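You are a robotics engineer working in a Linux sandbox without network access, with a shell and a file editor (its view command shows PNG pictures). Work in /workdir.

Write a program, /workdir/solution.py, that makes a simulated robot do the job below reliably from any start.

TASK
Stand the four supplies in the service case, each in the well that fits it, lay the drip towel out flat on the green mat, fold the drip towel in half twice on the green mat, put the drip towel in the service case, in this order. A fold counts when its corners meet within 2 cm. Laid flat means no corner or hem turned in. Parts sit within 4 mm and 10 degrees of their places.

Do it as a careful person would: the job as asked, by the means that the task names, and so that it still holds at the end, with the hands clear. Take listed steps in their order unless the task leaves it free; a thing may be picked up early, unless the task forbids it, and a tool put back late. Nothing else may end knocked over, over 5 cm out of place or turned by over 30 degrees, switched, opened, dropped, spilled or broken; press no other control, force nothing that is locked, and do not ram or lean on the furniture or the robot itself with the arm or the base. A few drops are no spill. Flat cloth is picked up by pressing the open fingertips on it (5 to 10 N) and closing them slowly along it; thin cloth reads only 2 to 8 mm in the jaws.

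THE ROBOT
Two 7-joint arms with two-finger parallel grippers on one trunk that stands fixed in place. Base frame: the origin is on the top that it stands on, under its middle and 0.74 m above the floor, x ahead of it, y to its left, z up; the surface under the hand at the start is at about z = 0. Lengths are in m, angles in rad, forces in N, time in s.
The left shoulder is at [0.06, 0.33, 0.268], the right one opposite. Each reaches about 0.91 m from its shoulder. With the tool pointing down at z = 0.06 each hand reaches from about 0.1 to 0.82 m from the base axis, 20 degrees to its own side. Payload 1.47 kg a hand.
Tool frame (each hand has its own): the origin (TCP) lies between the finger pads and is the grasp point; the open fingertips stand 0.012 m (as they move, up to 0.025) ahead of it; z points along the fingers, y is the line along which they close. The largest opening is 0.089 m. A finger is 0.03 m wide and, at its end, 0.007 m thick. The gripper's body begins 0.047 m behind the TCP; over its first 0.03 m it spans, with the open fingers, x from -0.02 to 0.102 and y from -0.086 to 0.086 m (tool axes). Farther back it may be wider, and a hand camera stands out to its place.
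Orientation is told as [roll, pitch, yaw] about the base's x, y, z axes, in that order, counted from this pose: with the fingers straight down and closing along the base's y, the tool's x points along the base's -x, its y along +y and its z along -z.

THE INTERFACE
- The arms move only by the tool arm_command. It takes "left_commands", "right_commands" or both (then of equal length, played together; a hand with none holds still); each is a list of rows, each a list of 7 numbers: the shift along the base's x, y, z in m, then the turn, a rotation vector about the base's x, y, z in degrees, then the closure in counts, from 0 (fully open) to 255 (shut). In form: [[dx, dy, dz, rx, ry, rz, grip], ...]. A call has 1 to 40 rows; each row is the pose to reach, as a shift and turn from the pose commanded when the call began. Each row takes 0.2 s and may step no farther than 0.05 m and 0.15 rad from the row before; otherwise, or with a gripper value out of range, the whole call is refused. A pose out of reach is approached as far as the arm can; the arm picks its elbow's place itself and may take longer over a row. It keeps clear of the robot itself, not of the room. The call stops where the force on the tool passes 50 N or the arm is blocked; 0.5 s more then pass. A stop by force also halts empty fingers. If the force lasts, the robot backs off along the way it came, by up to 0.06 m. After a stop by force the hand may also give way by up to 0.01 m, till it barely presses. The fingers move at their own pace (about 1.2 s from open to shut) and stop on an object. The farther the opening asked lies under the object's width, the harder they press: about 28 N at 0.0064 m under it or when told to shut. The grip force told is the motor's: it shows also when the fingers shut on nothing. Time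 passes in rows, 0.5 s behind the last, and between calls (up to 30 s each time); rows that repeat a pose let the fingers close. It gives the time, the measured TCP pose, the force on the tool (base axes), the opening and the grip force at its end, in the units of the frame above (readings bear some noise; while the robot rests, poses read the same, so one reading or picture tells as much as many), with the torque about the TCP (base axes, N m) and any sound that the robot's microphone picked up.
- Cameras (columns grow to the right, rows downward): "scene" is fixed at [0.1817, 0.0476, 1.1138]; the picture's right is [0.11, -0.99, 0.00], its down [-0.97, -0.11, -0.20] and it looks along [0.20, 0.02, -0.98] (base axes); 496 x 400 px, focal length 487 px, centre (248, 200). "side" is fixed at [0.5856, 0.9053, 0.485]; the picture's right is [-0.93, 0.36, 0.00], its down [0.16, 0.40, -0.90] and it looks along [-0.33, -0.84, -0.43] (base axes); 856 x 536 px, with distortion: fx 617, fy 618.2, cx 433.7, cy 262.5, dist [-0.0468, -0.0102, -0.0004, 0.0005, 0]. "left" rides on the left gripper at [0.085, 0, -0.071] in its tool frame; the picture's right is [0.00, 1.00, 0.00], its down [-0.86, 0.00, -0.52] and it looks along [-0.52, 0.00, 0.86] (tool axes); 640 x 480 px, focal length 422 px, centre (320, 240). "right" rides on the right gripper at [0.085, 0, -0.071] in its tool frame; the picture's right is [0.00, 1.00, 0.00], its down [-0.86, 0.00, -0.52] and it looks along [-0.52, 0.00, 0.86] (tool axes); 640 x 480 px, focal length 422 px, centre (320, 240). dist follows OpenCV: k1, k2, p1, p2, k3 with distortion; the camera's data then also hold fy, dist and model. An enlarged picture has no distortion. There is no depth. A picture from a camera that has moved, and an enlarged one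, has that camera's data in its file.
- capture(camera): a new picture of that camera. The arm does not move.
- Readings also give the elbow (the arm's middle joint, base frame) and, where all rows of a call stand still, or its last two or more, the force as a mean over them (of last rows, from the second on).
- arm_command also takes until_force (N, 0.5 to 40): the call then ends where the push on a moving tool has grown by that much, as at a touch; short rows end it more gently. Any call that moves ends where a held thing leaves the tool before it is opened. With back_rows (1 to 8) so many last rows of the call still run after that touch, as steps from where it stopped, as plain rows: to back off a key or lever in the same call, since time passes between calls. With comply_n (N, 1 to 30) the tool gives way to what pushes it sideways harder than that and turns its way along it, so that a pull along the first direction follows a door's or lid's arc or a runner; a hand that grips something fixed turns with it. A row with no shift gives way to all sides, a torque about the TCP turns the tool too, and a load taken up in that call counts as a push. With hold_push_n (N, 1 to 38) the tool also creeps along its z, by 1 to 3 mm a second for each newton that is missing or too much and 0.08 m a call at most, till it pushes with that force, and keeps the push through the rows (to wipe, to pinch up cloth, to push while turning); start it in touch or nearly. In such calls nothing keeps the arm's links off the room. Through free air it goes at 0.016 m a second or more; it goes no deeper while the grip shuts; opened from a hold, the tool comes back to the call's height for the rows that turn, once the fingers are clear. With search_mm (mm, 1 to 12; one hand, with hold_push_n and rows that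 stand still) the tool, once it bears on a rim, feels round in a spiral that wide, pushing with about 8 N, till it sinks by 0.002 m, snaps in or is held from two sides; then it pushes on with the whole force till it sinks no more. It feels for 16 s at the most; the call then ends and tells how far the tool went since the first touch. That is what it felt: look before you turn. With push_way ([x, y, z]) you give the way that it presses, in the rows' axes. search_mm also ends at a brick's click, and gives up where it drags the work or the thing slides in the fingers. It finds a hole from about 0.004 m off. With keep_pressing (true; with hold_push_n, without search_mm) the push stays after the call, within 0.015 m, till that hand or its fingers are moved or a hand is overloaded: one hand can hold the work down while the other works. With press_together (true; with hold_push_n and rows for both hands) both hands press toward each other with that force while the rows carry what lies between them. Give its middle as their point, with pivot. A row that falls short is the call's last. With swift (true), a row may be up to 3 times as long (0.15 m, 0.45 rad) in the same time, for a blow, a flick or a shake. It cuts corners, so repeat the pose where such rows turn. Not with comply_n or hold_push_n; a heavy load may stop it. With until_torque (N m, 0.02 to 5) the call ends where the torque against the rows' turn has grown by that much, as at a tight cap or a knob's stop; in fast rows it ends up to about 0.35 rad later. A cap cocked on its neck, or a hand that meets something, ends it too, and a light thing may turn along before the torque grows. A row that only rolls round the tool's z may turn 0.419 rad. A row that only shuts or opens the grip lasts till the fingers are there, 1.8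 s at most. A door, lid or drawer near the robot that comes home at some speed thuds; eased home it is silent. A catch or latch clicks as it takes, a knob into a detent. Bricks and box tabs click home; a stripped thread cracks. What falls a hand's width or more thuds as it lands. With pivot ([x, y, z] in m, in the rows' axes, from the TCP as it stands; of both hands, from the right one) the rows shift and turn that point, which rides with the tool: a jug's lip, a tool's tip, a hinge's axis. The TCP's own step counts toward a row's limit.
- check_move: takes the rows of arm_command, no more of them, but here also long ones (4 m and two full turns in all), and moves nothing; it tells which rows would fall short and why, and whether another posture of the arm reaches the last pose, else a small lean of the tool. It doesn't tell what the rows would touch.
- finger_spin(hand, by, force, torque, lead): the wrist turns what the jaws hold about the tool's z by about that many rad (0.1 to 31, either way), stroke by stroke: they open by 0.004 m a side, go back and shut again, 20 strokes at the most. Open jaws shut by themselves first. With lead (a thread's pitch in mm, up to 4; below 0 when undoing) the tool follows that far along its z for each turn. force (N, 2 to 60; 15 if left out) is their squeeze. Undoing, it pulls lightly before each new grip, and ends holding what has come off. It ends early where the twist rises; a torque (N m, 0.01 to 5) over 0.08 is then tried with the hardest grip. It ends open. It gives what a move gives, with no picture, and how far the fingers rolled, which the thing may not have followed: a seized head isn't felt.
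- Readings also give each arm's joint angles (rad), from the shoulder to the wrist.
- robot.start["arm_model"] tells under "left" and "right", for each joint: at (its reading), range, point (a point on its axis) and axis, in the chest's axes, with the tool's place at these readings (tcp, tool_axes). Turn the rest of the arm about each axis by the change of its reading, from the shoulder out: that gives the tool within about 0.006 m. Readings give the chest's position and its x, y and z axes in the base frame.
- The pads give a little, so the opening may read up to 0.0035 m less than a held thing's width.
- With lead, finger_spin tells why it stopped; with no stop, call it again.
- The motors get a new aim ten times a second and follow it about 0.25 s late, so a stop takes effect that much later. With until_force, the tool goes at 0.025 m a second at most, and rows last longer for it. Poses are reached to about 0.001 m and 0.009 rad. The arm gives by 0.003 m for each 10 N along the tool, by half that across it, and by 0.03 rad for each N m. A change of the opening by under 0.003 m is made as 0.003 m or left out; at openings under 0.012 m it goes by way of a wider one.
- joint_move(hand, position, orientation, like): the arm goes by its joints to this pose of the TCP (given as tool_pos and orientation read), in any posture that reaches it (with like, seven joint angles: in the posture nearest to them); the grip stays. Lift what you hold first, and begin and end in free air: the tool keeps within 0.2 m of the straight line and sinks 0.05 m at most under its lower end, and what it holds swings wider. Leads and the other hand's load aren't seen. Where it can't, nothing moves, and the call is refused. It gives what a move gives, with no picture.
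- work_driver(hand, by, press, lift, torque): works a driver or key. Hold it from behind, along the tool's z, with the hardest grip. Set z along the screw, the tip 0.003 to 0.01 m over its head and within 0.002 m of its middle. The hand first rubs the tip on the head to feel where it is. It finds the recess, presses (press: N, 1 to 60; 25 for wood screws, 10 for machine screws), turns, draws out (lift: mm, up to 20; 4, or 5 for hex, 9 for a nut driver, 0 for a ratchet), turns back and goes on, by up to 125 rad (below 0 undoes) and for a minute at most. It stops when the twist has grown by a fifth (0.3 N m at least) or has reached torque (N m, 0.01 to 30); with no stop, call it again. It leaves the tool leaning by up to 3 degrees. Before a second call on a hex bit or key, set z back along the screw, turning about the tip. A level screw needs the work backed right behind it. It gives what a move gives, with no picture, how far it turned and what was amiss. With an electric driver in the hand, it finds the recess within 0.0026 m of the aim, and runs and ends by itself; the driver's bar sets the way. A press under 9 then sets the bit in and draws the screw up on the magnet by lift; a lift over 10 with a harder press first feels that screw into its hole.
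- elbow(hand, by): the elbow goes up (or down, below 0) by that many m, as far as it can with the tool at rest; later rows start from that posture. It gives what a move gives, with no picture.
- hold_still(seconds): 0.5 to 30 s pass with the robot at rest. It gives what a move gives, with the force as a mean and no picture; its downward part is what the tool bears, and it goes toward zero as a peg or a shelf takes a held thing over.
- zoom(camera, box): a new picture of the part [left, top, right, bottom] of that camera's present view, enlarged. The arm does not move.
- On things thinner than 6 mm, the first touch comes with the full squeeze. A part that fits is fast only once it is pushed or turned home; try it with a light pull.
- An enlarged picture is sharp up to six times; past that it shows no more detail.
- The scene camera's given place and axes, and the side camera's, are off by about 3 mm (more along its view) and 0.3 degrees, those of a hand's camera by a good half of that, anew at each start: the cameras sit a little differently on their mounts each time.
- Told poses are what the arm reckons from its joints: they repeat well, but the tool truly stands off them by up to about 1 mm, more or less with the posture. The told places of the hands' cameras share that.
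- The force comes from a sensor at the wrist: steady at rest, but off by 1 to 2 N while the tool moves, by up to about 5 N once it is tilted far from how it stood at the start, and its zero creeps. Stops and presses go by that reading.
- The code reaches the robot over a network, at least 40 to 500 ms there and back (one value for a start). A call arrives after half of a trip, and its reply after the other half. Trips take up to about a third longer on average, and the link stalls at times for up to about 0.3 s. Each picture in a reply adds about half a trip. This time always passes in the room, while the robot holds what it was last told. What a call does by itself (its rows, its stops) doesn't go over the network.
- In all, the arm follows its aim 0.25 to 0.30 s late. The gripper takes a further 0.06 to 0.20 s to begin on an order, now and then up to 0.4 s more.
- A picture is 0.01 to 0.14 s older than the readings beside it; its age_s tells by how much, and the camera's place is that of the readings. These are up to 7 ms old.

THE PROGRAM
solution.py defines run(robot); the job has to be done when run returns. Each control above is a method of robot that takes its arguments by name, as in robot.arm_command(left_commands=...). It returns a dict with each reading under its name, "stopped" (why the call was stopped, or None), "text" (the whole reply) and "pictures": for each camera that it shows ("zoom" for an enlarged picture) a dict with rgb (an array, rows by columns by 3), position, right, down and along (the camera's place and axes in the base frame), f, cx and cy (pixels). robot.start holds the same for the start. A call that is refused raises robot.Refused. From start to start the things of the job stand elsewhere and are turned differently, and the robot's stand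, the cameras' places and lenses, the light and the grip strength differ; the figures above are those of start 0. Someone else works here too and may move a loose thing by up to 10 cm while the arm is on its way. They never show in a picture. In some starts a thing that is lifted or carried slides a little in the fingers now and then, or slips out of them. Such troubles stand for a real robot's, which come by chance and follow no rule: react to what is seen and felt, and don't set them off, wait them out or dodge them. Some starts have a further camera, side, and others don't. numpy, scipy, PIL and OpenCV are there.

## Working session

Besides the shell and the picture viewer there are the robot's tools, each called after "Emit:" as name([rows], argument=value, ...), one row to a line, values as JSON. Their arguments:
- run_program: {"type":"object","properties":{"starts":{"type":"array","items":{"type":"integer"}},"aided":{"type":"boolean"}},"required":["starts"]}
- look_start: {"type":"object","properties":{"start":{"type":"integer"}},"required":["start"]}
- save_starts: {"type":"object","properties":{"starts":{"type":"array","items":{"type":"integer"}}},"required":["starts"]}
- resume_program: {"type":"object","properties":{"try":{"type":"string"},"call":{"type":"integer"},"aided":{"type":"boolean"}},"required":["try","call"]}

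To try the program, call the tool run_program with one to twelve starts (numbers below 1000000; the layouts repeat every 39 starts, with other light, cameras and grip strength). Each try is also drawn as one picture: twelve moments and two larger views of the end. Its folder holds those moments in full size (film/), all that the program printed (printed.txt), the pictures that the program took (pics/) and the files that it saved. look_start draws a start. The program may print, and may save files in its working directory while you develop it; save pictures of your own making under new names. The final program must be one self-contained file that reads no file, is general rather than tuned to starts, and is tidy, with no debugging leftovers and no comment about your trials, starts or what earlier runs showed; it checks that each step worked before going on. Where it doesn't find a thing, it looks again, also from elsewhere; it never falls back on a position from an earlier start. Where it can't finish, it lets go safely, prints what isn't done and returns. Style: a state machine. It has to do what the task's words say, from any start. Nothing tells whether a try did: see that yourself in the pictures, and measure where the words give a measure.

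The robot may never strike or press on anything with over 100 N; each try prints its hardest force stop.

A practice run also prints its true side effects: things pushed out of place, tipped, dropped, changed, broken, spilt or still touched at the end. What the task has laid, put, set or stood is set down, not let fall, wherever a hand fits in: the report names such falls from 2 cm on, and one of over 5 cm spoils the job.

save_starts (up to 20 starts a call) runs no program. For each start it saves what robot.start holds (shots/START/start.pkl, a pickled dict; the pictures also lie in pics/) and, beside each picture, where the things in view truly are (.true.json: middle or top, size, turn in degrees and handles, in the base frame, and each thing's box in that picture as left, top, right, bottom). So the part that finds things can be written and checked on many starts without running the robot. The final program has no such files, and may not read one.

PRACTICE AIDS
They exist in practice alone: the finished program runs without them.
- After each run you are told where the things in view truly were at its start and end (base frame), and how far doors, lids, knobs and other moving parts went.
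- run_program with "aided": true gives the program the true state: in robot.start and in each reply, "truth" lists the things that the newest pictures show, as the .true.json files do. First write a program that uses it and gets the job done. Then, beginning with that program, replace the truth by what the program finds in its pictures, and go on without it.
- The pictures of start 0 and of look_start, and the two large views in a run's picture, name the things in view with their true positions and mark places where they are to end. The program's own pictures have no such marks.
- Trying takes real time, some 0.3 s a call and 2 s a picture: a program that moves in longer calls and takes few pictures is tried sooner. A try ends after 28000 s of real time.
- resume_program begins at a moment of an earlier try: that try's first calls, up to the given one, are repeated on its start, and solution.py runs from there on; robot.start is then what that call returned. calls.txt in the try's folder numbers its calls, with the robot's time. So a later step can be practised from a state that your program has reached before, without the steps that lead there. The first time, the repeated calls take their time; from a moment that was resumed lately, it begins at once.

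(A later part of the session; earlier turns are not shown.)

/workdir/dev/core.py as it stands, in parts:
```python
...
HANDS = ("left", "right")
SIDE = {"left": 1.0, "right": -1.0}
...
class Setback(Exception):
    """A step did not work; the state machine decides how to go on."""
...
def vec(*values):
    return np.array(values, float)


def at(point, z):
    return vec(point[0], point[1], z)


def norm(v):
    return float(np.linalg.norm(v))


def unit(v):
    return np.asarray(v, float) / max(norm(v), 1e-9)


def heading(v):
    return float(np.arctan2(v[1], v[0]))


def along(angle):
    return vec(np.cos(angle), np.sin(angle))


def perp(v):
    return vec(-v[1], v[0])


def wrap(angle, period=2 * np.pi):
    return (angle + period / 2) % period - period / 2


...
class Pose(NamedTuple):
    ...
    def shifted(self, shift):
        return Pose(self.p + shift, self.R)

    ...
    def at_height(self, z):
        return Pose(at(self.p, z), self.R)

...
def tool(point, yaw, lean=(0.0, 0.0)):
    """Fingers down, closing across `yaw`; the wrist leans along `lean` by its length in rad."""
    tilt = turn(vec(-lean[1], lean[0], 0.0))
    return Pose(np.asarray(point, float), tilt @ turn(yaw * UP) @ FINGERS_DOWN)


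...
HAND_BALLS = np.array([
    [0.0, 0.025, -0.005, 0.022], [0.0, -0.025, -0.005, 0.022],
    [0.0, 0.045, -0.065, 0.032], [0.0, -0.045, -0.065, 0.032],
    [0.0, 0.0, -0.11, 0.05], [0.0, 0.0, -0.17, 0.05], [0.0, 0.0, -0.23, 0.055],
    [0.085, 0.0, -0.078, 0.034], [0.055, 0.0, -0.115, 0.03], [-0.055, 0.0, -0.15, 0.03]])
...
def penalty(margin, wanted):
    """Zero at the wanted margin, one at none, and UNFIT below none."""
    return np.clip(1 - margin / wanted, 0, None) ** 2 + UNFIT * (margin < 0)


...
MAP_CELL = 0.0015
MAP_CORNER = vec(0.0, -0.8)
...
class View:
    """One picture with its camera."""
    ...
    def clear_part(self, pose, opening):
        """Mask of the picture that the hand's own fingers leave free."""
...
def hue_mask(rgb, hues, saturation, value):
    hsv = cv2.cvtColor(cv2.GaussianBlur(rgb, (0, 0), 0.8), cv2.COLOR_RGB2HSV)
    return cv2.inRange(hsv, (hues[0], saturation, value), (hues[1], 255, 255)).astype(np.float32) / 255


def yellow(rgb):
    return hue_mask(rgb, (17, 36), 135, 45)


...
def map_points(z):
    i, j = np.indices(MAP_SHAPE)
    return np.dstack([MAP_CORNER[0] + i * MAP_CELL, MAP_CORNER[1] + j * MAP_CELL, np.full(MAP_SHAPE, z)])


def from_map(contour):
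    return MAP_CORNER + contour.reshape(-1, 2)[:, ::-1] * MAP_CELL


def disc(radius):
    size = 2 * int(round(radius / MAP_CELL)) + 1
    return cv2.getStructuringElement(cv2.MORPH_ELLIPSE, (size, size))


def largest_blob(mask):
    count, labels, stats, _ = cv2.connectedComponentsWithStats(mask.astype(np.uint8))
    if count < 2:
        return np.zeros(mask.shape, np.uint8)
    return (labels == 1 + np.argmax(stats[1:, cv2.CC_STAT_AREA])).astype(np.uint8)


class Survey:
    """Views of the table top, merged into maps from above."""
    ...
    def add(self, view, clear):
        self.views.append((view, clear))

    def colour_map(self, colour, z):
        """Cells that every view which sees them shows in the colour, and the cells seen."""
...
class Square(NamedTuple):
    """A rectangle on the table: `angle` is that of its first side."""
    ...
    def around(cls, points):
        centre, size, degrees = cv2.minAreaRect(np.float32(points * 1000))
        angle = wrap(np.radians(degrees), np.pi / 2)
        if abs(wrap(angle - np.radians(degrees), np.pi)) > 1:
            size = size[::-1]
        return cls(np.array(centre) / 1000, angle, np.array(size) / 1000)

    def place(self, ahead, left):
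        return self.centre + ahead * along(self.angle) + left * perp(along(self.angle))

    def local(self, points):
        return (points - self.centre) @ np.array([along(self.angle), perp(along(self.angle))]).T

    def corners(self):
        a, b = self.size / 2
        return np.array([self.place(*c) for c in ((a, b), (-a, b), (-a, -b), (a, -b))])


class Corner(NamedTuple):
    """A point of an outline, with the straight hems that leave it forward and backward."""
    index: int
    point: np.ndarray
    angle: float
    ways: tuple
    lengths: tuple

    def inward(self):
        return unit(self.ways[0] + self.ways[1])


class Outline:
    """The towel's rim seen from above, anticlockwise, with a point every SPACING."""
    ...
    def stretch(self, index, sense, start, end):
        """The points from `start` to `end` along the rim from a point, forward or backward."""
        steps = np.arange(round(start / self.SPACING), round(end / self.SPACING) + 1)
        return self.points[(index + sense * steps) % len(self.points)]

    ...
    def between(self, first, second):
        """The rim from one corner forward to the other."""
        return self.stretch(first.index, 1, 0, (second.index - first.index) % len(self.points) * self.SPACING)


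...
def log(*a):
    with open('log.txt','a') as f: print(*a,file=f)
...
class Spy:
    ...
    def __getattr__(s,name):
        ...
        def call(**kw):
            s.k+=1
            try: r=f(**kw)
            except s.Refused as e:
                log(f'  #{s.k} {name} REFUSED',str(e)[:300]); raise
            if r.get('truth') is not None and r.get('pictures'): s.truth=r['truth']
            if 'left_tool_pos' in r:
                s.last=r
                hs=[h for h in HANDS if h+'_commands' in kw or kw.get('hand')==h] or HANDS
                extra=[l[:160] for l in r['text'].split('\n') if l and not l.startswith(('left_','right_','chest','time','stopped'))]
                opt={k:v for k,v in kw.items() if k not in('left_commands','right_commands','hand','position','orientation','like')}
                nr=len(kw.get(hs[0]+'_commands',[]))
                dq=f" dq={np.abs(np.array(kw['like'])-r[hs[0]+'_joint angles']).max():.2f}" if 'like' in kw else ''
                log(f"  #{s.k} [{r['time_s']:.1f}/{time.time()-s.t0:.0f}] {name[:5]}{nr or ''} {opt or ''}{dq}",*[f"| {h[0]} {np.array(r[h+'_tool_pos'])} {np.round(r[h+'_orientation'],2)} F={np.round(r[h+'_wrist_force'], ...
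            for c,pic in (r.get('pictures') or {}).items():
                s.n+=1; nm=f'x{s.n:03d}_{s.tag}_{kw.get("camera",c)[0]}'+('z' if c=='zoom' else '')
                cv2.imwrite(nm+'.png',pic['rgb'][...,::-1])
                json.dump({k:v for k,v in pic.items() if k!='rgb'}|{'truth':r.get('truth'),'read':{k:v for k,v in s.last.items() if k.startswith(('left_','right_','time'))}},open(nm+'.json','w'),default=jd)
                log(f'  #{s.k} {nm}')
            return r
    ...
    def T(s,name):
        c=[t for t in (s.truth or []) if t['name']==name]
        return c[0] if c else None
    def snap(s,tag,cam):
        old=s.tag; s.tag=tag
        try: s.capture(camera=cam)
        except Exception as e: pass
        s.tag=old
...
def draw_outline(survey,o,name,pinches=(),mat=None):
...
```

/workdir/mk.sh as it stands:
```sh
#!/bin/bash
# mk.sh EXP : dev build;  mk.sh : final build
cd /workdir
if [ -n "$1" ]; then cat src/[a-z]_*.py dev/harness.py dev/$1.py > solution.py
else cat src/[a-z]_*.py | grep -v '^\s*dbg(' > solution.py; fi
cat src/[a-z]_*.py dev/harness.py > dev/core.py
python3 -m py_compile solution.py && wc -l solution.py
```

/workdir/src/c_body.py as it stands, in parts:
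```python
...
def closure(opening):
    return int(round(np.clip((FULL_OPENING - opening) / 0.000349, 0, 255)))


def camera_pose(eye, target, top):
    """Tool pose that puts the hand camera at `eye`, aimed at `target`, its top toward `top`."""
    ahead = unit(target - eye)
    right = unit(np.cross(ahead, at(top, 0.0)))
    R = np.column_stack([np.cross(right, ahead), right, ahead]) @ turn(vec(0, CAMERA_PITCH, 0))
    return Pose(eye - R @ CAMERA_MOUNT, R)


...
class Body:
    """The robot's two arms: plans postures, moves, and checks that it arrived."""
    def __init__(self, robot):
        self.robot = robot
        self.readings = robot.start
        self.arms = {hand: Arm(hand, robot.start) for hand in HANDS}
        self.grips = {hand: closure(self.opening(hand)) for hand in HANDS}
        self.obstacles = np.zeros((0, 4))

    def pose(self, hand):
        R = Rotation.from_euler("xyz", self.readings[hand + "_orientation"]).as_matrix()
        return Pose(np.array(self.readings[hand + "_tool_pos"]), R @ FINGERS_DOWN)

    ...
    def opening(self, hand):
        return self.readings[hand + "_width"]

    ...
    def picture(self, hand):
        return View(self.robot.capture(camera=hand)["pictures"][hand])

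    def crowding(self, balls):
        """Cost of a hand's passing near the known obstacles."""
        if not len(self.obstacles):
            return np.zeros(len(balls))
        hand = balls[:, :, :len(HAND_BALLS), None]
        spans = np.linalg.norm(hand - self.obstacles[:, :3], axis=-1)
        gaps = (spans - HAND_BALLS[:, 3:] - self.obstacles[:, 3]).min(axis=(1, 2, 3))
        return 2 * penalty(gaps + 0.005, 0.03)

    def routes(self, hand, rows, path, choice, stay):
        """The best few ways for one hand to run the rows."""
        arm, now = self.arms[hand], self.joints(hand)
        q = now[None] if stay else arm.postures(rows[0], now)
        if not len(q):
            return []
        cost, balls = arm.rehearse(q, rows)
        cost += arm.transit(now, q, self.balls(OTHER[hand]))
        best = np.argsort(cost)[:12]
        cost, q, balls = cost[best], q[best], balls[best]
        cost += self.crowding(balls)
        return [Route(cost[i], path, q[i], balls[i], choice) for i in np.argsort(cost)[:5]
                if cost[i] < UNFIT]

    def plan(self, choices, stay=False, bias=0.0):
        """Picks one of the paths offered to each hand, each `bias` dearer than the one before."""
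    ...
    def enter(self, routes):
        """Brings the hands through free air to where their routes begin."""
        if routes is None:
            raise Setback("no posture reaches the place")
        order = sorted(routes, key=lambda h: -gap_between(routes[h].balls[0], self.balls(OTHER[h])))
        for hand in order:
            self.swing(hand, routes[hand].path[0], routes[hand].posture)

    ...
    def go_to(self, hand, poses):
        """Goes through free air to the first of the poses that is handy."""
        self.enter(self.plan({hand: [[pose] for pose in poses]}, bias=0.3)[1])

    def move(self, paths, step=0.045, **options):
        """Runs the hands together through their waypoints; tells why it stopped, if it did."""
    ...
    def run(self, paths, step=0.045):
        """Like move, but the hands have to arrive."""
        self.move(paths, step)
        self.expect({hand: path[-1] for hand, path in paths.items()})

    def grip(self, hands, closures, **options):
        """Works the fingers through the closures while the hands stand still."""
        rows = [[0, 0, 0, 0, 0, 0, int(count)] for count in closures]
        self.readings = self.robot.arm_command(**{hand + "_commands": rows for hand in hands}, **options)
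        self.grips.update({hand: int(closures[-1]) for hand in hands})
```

View /workdir/dev/m0.png

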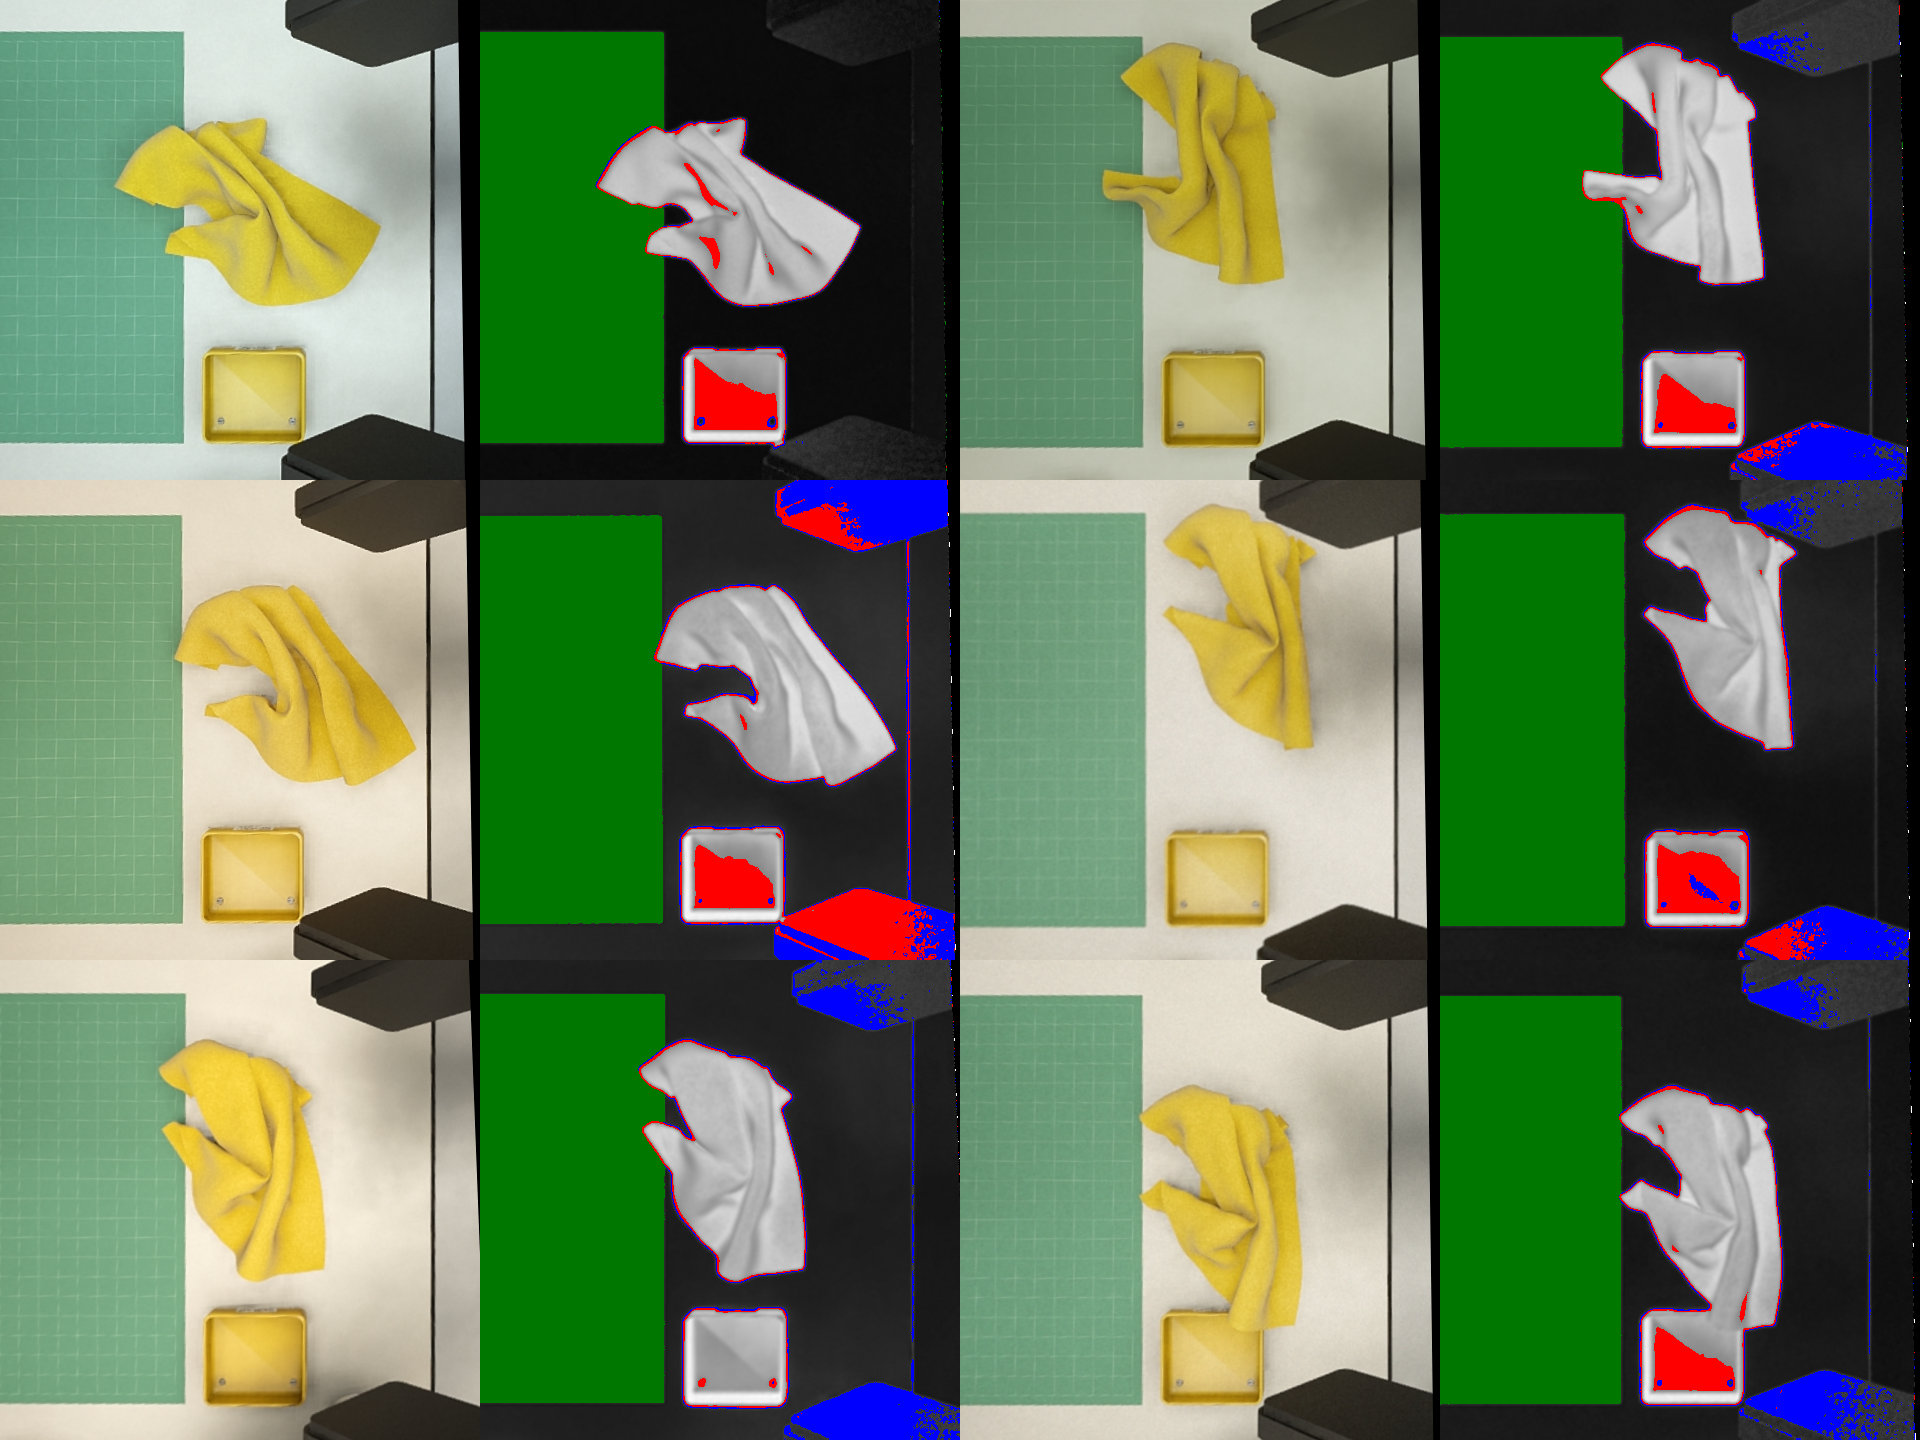

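```bash
cd /workdir; python3 - <<'E'
f='src/d_vision.py'; s=open(f).read()
s=s.replace("hue_mask(rgb, (17, 36), 135, 45)","hue_mask(rgb, (17, 36), 95, 50)")
s=s.replace('''class Corner(NamedTuple):''','''def find_box(patch, size):
    """The rectangle of this size that the patch fills best and overflows least, with its score."""
    shrink, best = 2, (-1.0, None)
    small = cv2.resize(patch.astype(np.float32), None, fx=1 / shrink, fy=1 / shrink,
                       interpolation=cv2.INTER_AREA)
    offsets = np.moveaxis(np.mgrid[-36:37, -36:37], 0, -1) * shrink * MAP_CELL
    for angle in np.radians(np.arange(-90, 90, 10)):
        beyond = (np.abs(Square(vec(0, 0), angle, size).local(offsets)) - size / 2).max(-1)
        inside, ring = beyond < -0.002, (beyond > 0.005) & (beyond < 0.02)
        scores = cv2.filter2D(small, -1, np.float32(inside / inside.sum() - ring / ring.sum()),
                              borderType=cv2.BORDER_CONSTANT)
        cell = np.unravel_index(np.argmax(scores), scores.shape)
        if scores[cell] > best[0]:
            best = scores[cell], Square(MAP_CORNER + (shrink * np.array(cell) + 0.5) * MAP_CELL, angle, size)
    return best


class Corner(NamedTuple):''')
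s=s.replace('''        return np.array([self.place(*c) for c in ((a, b), (-a, b), (-a, -b), (a, -b))])
''','''        return np.array([self.place(*c) for c in ((a, b), (-a, b), (-a, -b), (a, -b))])

    def beyond(self, points):
        """How far the points lie outside; below zero inside."""
        return (np.abs(self.local(points)) - self.size / 2).max(-1)

    def wall_balls(self, height):
        """Balls that stand for walls of this height round the rectangle."""
        inner = Square(self.centre, self.angle, self.size - 0.02).corners()
        spots = [a + s * (b - a) for a, b in zip(inner, np.roll(inner, 1, 0))
                 for s in np.linspace(0, 1, int(norm(b - a) / 0.02), endpoint=False)]
        return np.array([[*spot, height - 0.015, 0.015] for spot in spots])
''')
open(f,'w').write(s)
f='src/c_body.py'; s=open(f).read()
s=s.replace("self.obstacles = np.zeros((0, 4))","self.obstacles = {}")
s=s.replace('''        if not len(self.obstacles):
            return np.zeros(len(balls))
        hand = balls[:, :, :len(HAND_BALLS), None]
        spans = np.linalg.norm(hand - self.obstacles[:, :3], axis=-1)
        gaps = (spans - HAND_BALLS[:, 3:] - self.obstacles[:, 3]).min(axis=(1, 2, 3))
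        return 2 * penalty(gaps + 0.005, 0.03)
''','''        if not self.obstacles:
            return 0.0
        things = np.vstack(list(self.obstacles.values()))
        spans = np.linalg.norm(balls[:, :len(HAND_BALLS), None] - things[:, :3], axis=-1)
        return 2 * penalty((spans - HAND_BALLS[:, 3:] - things[:, 3]).min(), 0.025)
''')
s=s.replace('''        best = np.argsort(cost)[:12]
        cost, q, balls = cost[best], q[best], balls[best]
        cost += self.crowding(balls)
''','''        cost += self.crowding(balls[np.argmin(cost)])
''')
open(f,'w').write(s)
E
cat > src/e_towel.py <<'E'
# ---------------------------------------------------------------- the towel

TOWEL = 0.30                      # side of the towel
SCRAP_TRAY = vec(0.095, 0.103)    # a tray of the towel's colour
PINCH_OPENING = 0.044
PINCH_INSET = 0.013               # the grasp point lies this far inside a hem
PINCH_FORCE = 7.0
HOVER = 0.11
TOUCH = 0.029                     # tool height at which half-open fingertips are just off the table
LAID = 0.031                      # tool height at which held cloth is let go


class Pinch(NamedTuple):
    """Where to take the cloth, the line along which the fingers close, and their opening."""
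    point: np.ndarray
    way: np.ndarray
    opening: float = PINCH_OPENING

    def yaws(self):
        return [heading(self.way) + sense * np.pi / 2 for sense in (1, -1)]

    def approach(self, yaw):
        return [tool(at(self.point, z), yaw) for z in (HOVER, TOUCH, 0.07)]


def withdrawal(pose, sweep):
    """The fingers brush the freed edge down along `sweep`, and rise."""
    end = pose.shifted(at(sweep, 0))
    return [end, end.at_height(0.13)]


def free_hem(outline, ahead):
    """Two square corners joined by a whole side of the towel, the farther ahead the better."""
    options = []
    for a, b in itertools.permutations(outline.corners, 2):
        way, length = unit(b.point - a.point), norm(b.point - a.point)
        bow = np.abs((outline.between(a, b) - a.point) @ perp(way)).max()
        fault = max(abs(length - TOWEL) / 0.04, bow / 0.03,
                    *(abs(c.angle - np.pi / 2) / np.radians(22) for c in (a, b)))
        if fault < 1:
            options.append((fault + 0.6 * perp(way) @ ahead, a, b))
    return min(options, key=lambda option: option[0])[1:] if options else None


def hem_pinches(a, b):
    """Pinches across a hem, right beside its two corners."""
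    pinches = []
    for corner, way, sense in ((a, a.ways[0], 1), (b, b.ways[1], -1)):
        inward = sense * perp(way)
        pinches.append(Pinch(corner.point + 0.016 * way + PINCH_INSET * inward, inward))
    return pinches


def end_pinch(outline, end):
    """A pinch on a point of the rim that sticks out."""
    near = outline.points[np.linalg.norm(outline.points - end, axis=1) < 0.04]
    inward = unit(near.mean(0) - end)
    return Pinch(end + 0.018 * inward, inward)


def slant_pinches(outline):
    """For a towel drawn out long: one end, and a hem point beside a corner at the other end."""
    options = []
    for tip in outline.corners:
        spans = np.linalg.norm(outline.points - tip.point, axis=1)
        if abs(tip.angle - np.pi / 2) > np.radians(25) or spans.max() < 0.32:
            continue
        end = end_pinch(outline, outline.points[np.argmax(spans)])
        for sense, length in zip((1, -1), tip.lengths):
            out = min(length - 0.035, 0.125)
            hem = outline.stretch(tip.index, sense, max(out - 0.016, 0), max(out + 0.016, 0.01))
            inward = sense * perp(unit(hem[-1] - hem[0]))
            pinch = Pinch(hem.mean(0) + PINCH_INSET * inward, inward)
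            if out > 0.045 and norm(pinch.point - end.point) > 0.24:
                options.append((out + spans.max(), end, pinch))
    return [option[1:] for option in sorted(options, key=lambda option: -option[0])]


def tip_pinches(outline):
    """Pinches on the points that stick out, the likeliest true corners first."""
    def promise(corner):
        square = abs(corner.angle - np.pi / 2) < np.radians(20)
        return norm(corner.point - outline.centre) + square * (0.02 + 0.3 * min(*corner.lengths, 0.1))
    return [end_pinch(outline, c.point) for c in sorted(outline.corners, key=promise, reverse=True)]


class TowelWork:
    """Looks at the towel and handles it."""

    def __init__(self, body):
        self.body = body
        self.mat = None
        self.scrap_tray = None

    def watch(self, centre, height=0.5):
        """Both hands step aside and look at the table round `centre`."""
        body, survey = self.body, Survey()
        for hand in sorted(HANDS, key=lambda h: -SIDE[h] * (body.pose(h).p[1] - centre[1])):
            side = SIDE[hand]
            eyes = [vec(0.4, centre[1] + side * out, height) for out in (0.18, 0.28, 0.38, 0.48)]
            body.go_to(hand, [camera_pose(eye, at(centre, 0) + vec(0, side * 0.03, 0), vec(0, -side))
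                              for eye in eyes])
        if min(body.opening(hand) for hand in HANDS) < 0.085:
            body.grip(HANDS, [0])
        for hand in HANDS:
            view = body.picture(hand)
            survey.add(view, view.clear_part(body.pose(hand), body.opening(hand)))
        return survey

    def step_aside(self, hand):
        side = SIDE[hand]
        self.body.go_to(hand, [tool(vec(0.42, side * 0.52, 0.36), side * yaw, vec(-0.3, side * 0.3))
                               for yaw in (1.6, 2.4)])

    def find_mat(self, survey):
        patch = cv2.morphologyEx(survey.colour_map(green, 0.0)[0].astype(np.uint8), cv2.MORPH_CLOSE, disc(0.004))
        patch = largest_blob(cv2.morphologyEx(patch, cv2.MORPH_OPEN, disc(0.006)))
        if patch.sum() * MAP_CELL ** 2 < 0.03:
            raise Setback("the mat is not in view")
        self.mat = Square.around(from_map(cv2.findNonZero(patch)))

    def outline(self, survey):
        patch, seen = survey.colour_map(yellow, 0.003)
        cells = map_points(0)[..., :2]
        patch &= self.mat.local(cells)[..., 0] < self.mat.size[0] / 2 + 0.035
        patch = ndimage.binary_fill_holes(patch)
        score, tray = find_box(patch, SCRAP_TRAY)
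        if score > 0.68 and self.mat.beyond(tray.centre) > 0.03:
            self.scrap_tray = tray
            self.body.obstacles["scrap tray"] = tray.wall_balls(0.025)
        if self.scrap_tray:
            patch &= self.scrap_tray.beyond(cells) > 0.01
        patch = patch.astype(np.uint8)
        core = largest_blob(cv2.morphologyEx(patch, cv2.MORPH_OPEN, disc(0.01)))
        if core.sum() * MAP_CELL ** 2 < 0.012:
            raise Setback("the towel is not in view")
        blob = largest_blob(patch & cv2.dilate(core, disc(0.022)))
        dbg('tray', score, tray)
        return Outline(blob), seen[cv2.dilate(blob, disc(0.005)) > 0].all()

    def find_towel(self, centre):
        for _ in range(3):
            self.survey = self.watch(centre)
            outline, whole = self.outline(self.survey)
            if whole:
                break
            centre = outline.centre
        return outline

    def take(self, routes, pinches):
        """Pinches the cloth up at the routes' second waypoints."""
        body, hands = self.body, list(pinches)
        body.enter(routes)
        body.grips.update({hand: closure(pinches[hand].opening) for hand in hands})
        body.move({hand: [routes[hand].path[1]] for hand in hands}, 0.025)
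        body.grip(hands, [None] * 4 + [255, 255], hold_push_n=PINCH_FORCE)
        body.run({hand: [routes[hand].path[2]] for hand in hands}, 0.025)
        dbg('pinched', hands, pinches)
        self.check_hold(hands)

    def check_hold(self, hands):
        if min(self.body.opening(hand) for hand in hands) < 0.0007:
            raise Setback("the towel is not in the fingers")

    def let_go(self, routes):
        """Opens the fingers and follows the routes' last two waypoints."""
        self.check_hold(routes)
        self.body.grip(routes, [closure(0.035)])
        self.body.run({hand: route.path[-2:] for hand, route in routes.items()}, 0.025)

    def hang_and_drag(self, pinches):
        """Lifts the towel by one point and draws it down across the mat, to trail behind."""
        self.step_aside("left")
        start, end = self.mat.place(0.05, -0.44), self.mat.place(0.05, 0.11)
        outward = unit(start - self.body.arms["right"].shoulder[:2])
        for pinch in pinches:
            paths = []
            for yaw, twist in itertools.product(pinch.yaws(), (0.0, 1.0, -1.0)):
                down = tool(at(end, LAID), yaw + twist)
                paths.append(pinch.approach(yaw) + [
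                    tool(at((pinch.point + start) / 2, 0.3), yaw + twist / 2),
                    tool(at(start, 0.43), yaw + twist, -0.3 * outward),
                    down.shifted(at(0.3 * (start - end), 0)).at_height(0.1), down] + withdrawal(down, vec(0, 0)))
            cost, routes = self.body.plan({"right": paths}, bias=0.02)
            dbg('drag plan', cost)
            if routes:
                break
        self.take(routes, {"right": pinch})
        path = routes["right"].path
        self.body.run({"right": path[3:5]})
        self.body.run({"right": path[5:7]}, 0.035)
        self.let_go(routes)

    def spread_paths(self, pinches, near, middle, depth):
        """For each hand, the ways to take its pinch, hang the towel and draw it down toward the robot."""
        ahead = along(self.mat.angle)
        line = pinches["left"].point - pinches["right"].point
        swing = wrap(heading(perp(ahead)) - heading(line))
        centre = (pinches["left"].point + pinches["right"].point) / 2
        far, end = self.mat.place(0.22, middle), self.mat.place(near, middle)
        top = depth + 0.05
        stages = ((centre + 0.2 * (far - centre), 0.2, 0.25, 0.0),
                  (centre + 0.5 * (far - centre), top, 0.65, 0.3),
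                  (far, top, 1, 0.6), (far + 0.7 * (end - far), 0.085, 1, 0.2), (end, LAID, 1, 0.0))
        choices = {hand: [] for hand in HANDS}
        for hand, pinch in pinches.items():
            for yaw in pinch.yaws():
                path = pinch.approach(yaw)
                for middle_point, z, share, lean in stages:
                    offset = SIDE[hand] * norm(line) / 2 * along(heading(line) + share * swing)
                    path.append(tool(at(middle_point + offset, z), yaw + share * swing, -lean * ahead))
                choices[hand].append(path + withdrawal(path[-1], -SWEEP * ahead))
        return choices

    def spread(self, pairs, near, middle, depth):
        """Takes the towel at two points, hangs it between them and lays it out."""
        for pair in pairs:
            shares = [dict(zip(hands, pair)) for hands in (HANDS, HANDS[::-1])]
            plans = [(*self.body.plan(self.spread_paths(share, near, middle, depth)), share) for share in shares]
            cost, routes, pinches = min(plans, key=lambda plan: plan[0])
            dbg('spread plan', [p[0] for p in plans])
            if routes:
                break
        self.take(routes, pinches)
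        self.body.run({hand: routes[hand].path[3:6] for hand in HANDS})
        self.check_hold(HANDS)
        self.body.run({hand: routes[hand].path[6:8] for hand in HANDS}, 0.03)
        dbg('laid', HANDS)
        self.let_go(routes)


SWEEP = 0.0
E
python3 - <<'E'
f='/workdir/src/c_body.py'; s=open(f).read()
a=s.index("    def grip(")
s=s[:a]+'''    def grip(self, hands, closures, **options):
        """Works the fingers through the closures (None: as they are) while the hands stand still."""
        commands = {hand + "_commands": [[0] * 6 + [self.grips[hand] if c is None else c] for c in closures]
                    for hand in hands}
        self.readings = self.robot.arm_command(**commands, **options)
        self.grips.update({hand: commands[hand + "_commands"][-1][6] for hand in hands})


'''
open(f,'w').write(s)
f='/workdir/dev/harness.py'; s=open(f).read()
s=s.replace("'chest','time','stopped'))]","'chest','time','stopped','left joints','right joints'))]")
open(f,'w').write(s)
E
cat > dev/exp2.py <<'E'
def experiment(spy,S):
    global SWEEP,PINCH_FORCE,dbg
    rng=np.random.default_rng(S)
    b=Body(spy); w=TowelWork(b); spy.tag='watch'
    cur={}
    def dbg(tag,*a):
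        if tag!='pinched': return log(tag,*a)
        if not cur: return
        for h in a[0]:
            spy.snap('pinched',h); t=spy.T('drip towel'); P=b.pose(h); C=np.array(t['own_corners']); c=C[np.argmin(np.linalg.norm(C-P.p,axis=1))]-P.p; pn=a[1][h]
            par=cur[id(pn)]
            log('PINCH',json.dumps(dict(S=S,i=i,h=h,**par,F=PINCH_FORCE,w=b.opening(h),g=b.readings[h+'_grip_force'],up=round(c[2],3),inw=round(c[:2]@pn.way,3),lat=round(c[:2]@perp(pn.way),3),pic=spy.n)))
    sv=w.watch(vec(0.38,-0.1)); w.find_mat(sv); log('mat',w.mat,spy.T('green mat'))
    c=w.mat.place(0,-0.25)
    for i in range(10):
        try:
            o=w.find_towel(c); c=w.mat.place(0,-0.06); t=spy.T('drip towel'); log('towel',t and (t['lies_open'],t['own_corners']),'area',round(o.area,4),o.box.size)
            hem=free_hem(o,vec(1,0)); sl=slant_pinches(o); cur.clear(); PINCH_FORCE=7.; SWEEP=0.
            pp=hem_pinches(*hem) if hem else sl[0] if sl else tip_pinches(o)[:1]
            if hem and o.area>0.07:
                pp=[]; PINCH_FORCE=float(rng.choice([4,7,10])); SWEEP=float(rng.choice([0,0.04])); diag=rng.random()<0.3
                for k,way,sense in ((hem[0],hem[0].ways[0],1),(hem[1],hem[1].ways[1],-1)):
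                    d=float(rng.choice([0.008,0.014,0.02,0.026,0.034])); g=float(rng.choice([0.006,0.025])); inw=sense*perp(way)
                    if diag: inw=k.inward(); d+=0.006; p=Pinch(k.point+(d-g)/2*inw,inw,d+g)
                    else: p=Pinch(k.point+0.016*way+(d-g)/2*inw,inw,d+g)
                    pp.append(p); cur[id(p)]=dict(d=round(d,3),gap=g,diag=int(diag),sweep=SWEEP)
            draw_outline(w.survey,o,f'o{i}.png',pp,w.mat)
            if i==9: break
            if hem: w.spread([pp],-0.11,-0.02,0.29)
            elif sl: w.spread(sl,-0.11,-0.03,0.27)
            else: w.hang_and_drag(tip_pinches(o))
        except Setback as e:
            log('SETBACK',e)
            if min(b.pose(h).p[2] for h in HANDS)<0.1: b.move({h:[b.pose(h).at_height(min(0.035,b.pose(h).p[2]))] for h in HANDS})
            b.grip(HANDS,[150]); b.move({h:[b.pose(h).at_height(max(0.13,b.pose(h).p[2]))] for h in HANDS})
E
./mk.sh exp2
cat > dev/off.py <<'E'
import sys,glob,pickle; sys.path.insert(0,'/workdir/dev')
from core import *
import core
core.log=print
def load(f):
    p=json.load(open(f[:-4]+'.json')); p['rgb']=cv2.imread(f)[...,::-1]; return p
def fakebody(read=None,s=0):
    class R:
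        start=pickle.load(open(f'/workdir/shots/{s}/start.pkl','rb'))
    b=Body(R)
    if read: b.readings=read
    return b
def survey_of(fs):
    sv=Survey()
    for f in fs:
        p=load(f); b=fakebody(p['read']); h={'l':'left','r':'right'}[f[-5]]; v=View(p); sv.add(v,v.clear_part(b.pose(h),b.opening(h)))
    return sv,b,p
def TT(p,n): 
    c=[t for t in p['truth'] if t['name']==n]; return c[0] if c else None
E
cat > dev/t.py <<'E'
from off import *
for s in (0,1,5,13,20,36):
    fs=sorted(glob.glob(f'/workdir/runs/008_start{s}/x*watch*png'))
    sv,b,p=survey_of(fs[:2]); w=TowelWork(b); w.find_mat(sv)
    sv,b,p=survey_of(fs[2:4]); w.body=b; t=time.time(); o,whole=w.outline(sv); print(s,whole,round(time.time()-t,2),w.mat.local(w.scrap_tray.centre) if w.scrap_tray else None,tip_pinches(o)[0].point,TT(p,'drip towel')['own_corners'][3])
    b.go_to=lambda h,P: (lambda r:(print('aside',r[0]),b.readings.__setitem__(h+'_joint angles',r[1][h].posture)))(b.plan({h:[[x] for x in P]}))
    def take(*a): raise Setback('x')
    w.take=take
    try: w.hang_and_drag(tip_pinches(o))
    except Setback: pass
E
cd dev; python3 t.py
```

```text
928 solution.py
tray 0.9745846 Square(centre=array([ 0.211, -0.274]), angle=np.float64(0.0), size=array([0.095, 0.103]))
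0 True 0.41 [-0.16  -0.291] [ 0.375 -0.373] [0.382, -0.396, 0.002]
aside 0.31087340191964036
drag plan 1.006088655372664
tray 0.95567495 Square(centre=array([ 0.208, -0.475]), angle=np.float64(0.0), size=array([0.095, 0.103]))
1 True 0.43 [-0.16 -0.29] [ 0.345 -0.523] [0.333, -0.539, 0.001]
aside 0.2583439278339972
drag plan 0.6609747964032788
tray 0.9701515 Square(centre=array([ 0.211, -0.22 ]), angle=np.float64(0.0), size=array([0.095, 0.103]))
5 True 0.44 [-0.158 -0.276] [ 0.345 -0.361] [0.338, -0.386, 0.001]
aside 0.24448246073018187
drag plan 1.1671145281498334
tray 0.9907255 Square(centre=array([ 0.208, -0.373]), angle=np.float64(0.0), size=array([0.095, 0.103]))
13 True 0.43 [-0.161 -0.288] [ 0.355 -0.453] [0.343, -0.461, 0.001]
aside 0.24520165350288278
drag plan 1.1528190746290248
tray 0.9645793 Square(centre=array([ 0.157, -0.226]), angle=np.float64(0.0), size=array([0.095, 0.103]))
20 True 0.45 [-0.163 -0.28 ] [ 0.261 -0.27 ] [0.248, -0.287, 0.001]
aside 0.2538824607301819
drag plan 2.059710290407335
tray 0.80148625 Square(centre=array([ 0.211, -0.223]), angle=np.float64(0.0), size=array([0.095, 0.103]))
36 True 0.43 [-0.158 -0.28 ] [ 0.454 -0.168] [0.241, -0.301, 0.001]
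aside 0.2186558205792649
drag plan 0.35143513663784354
```

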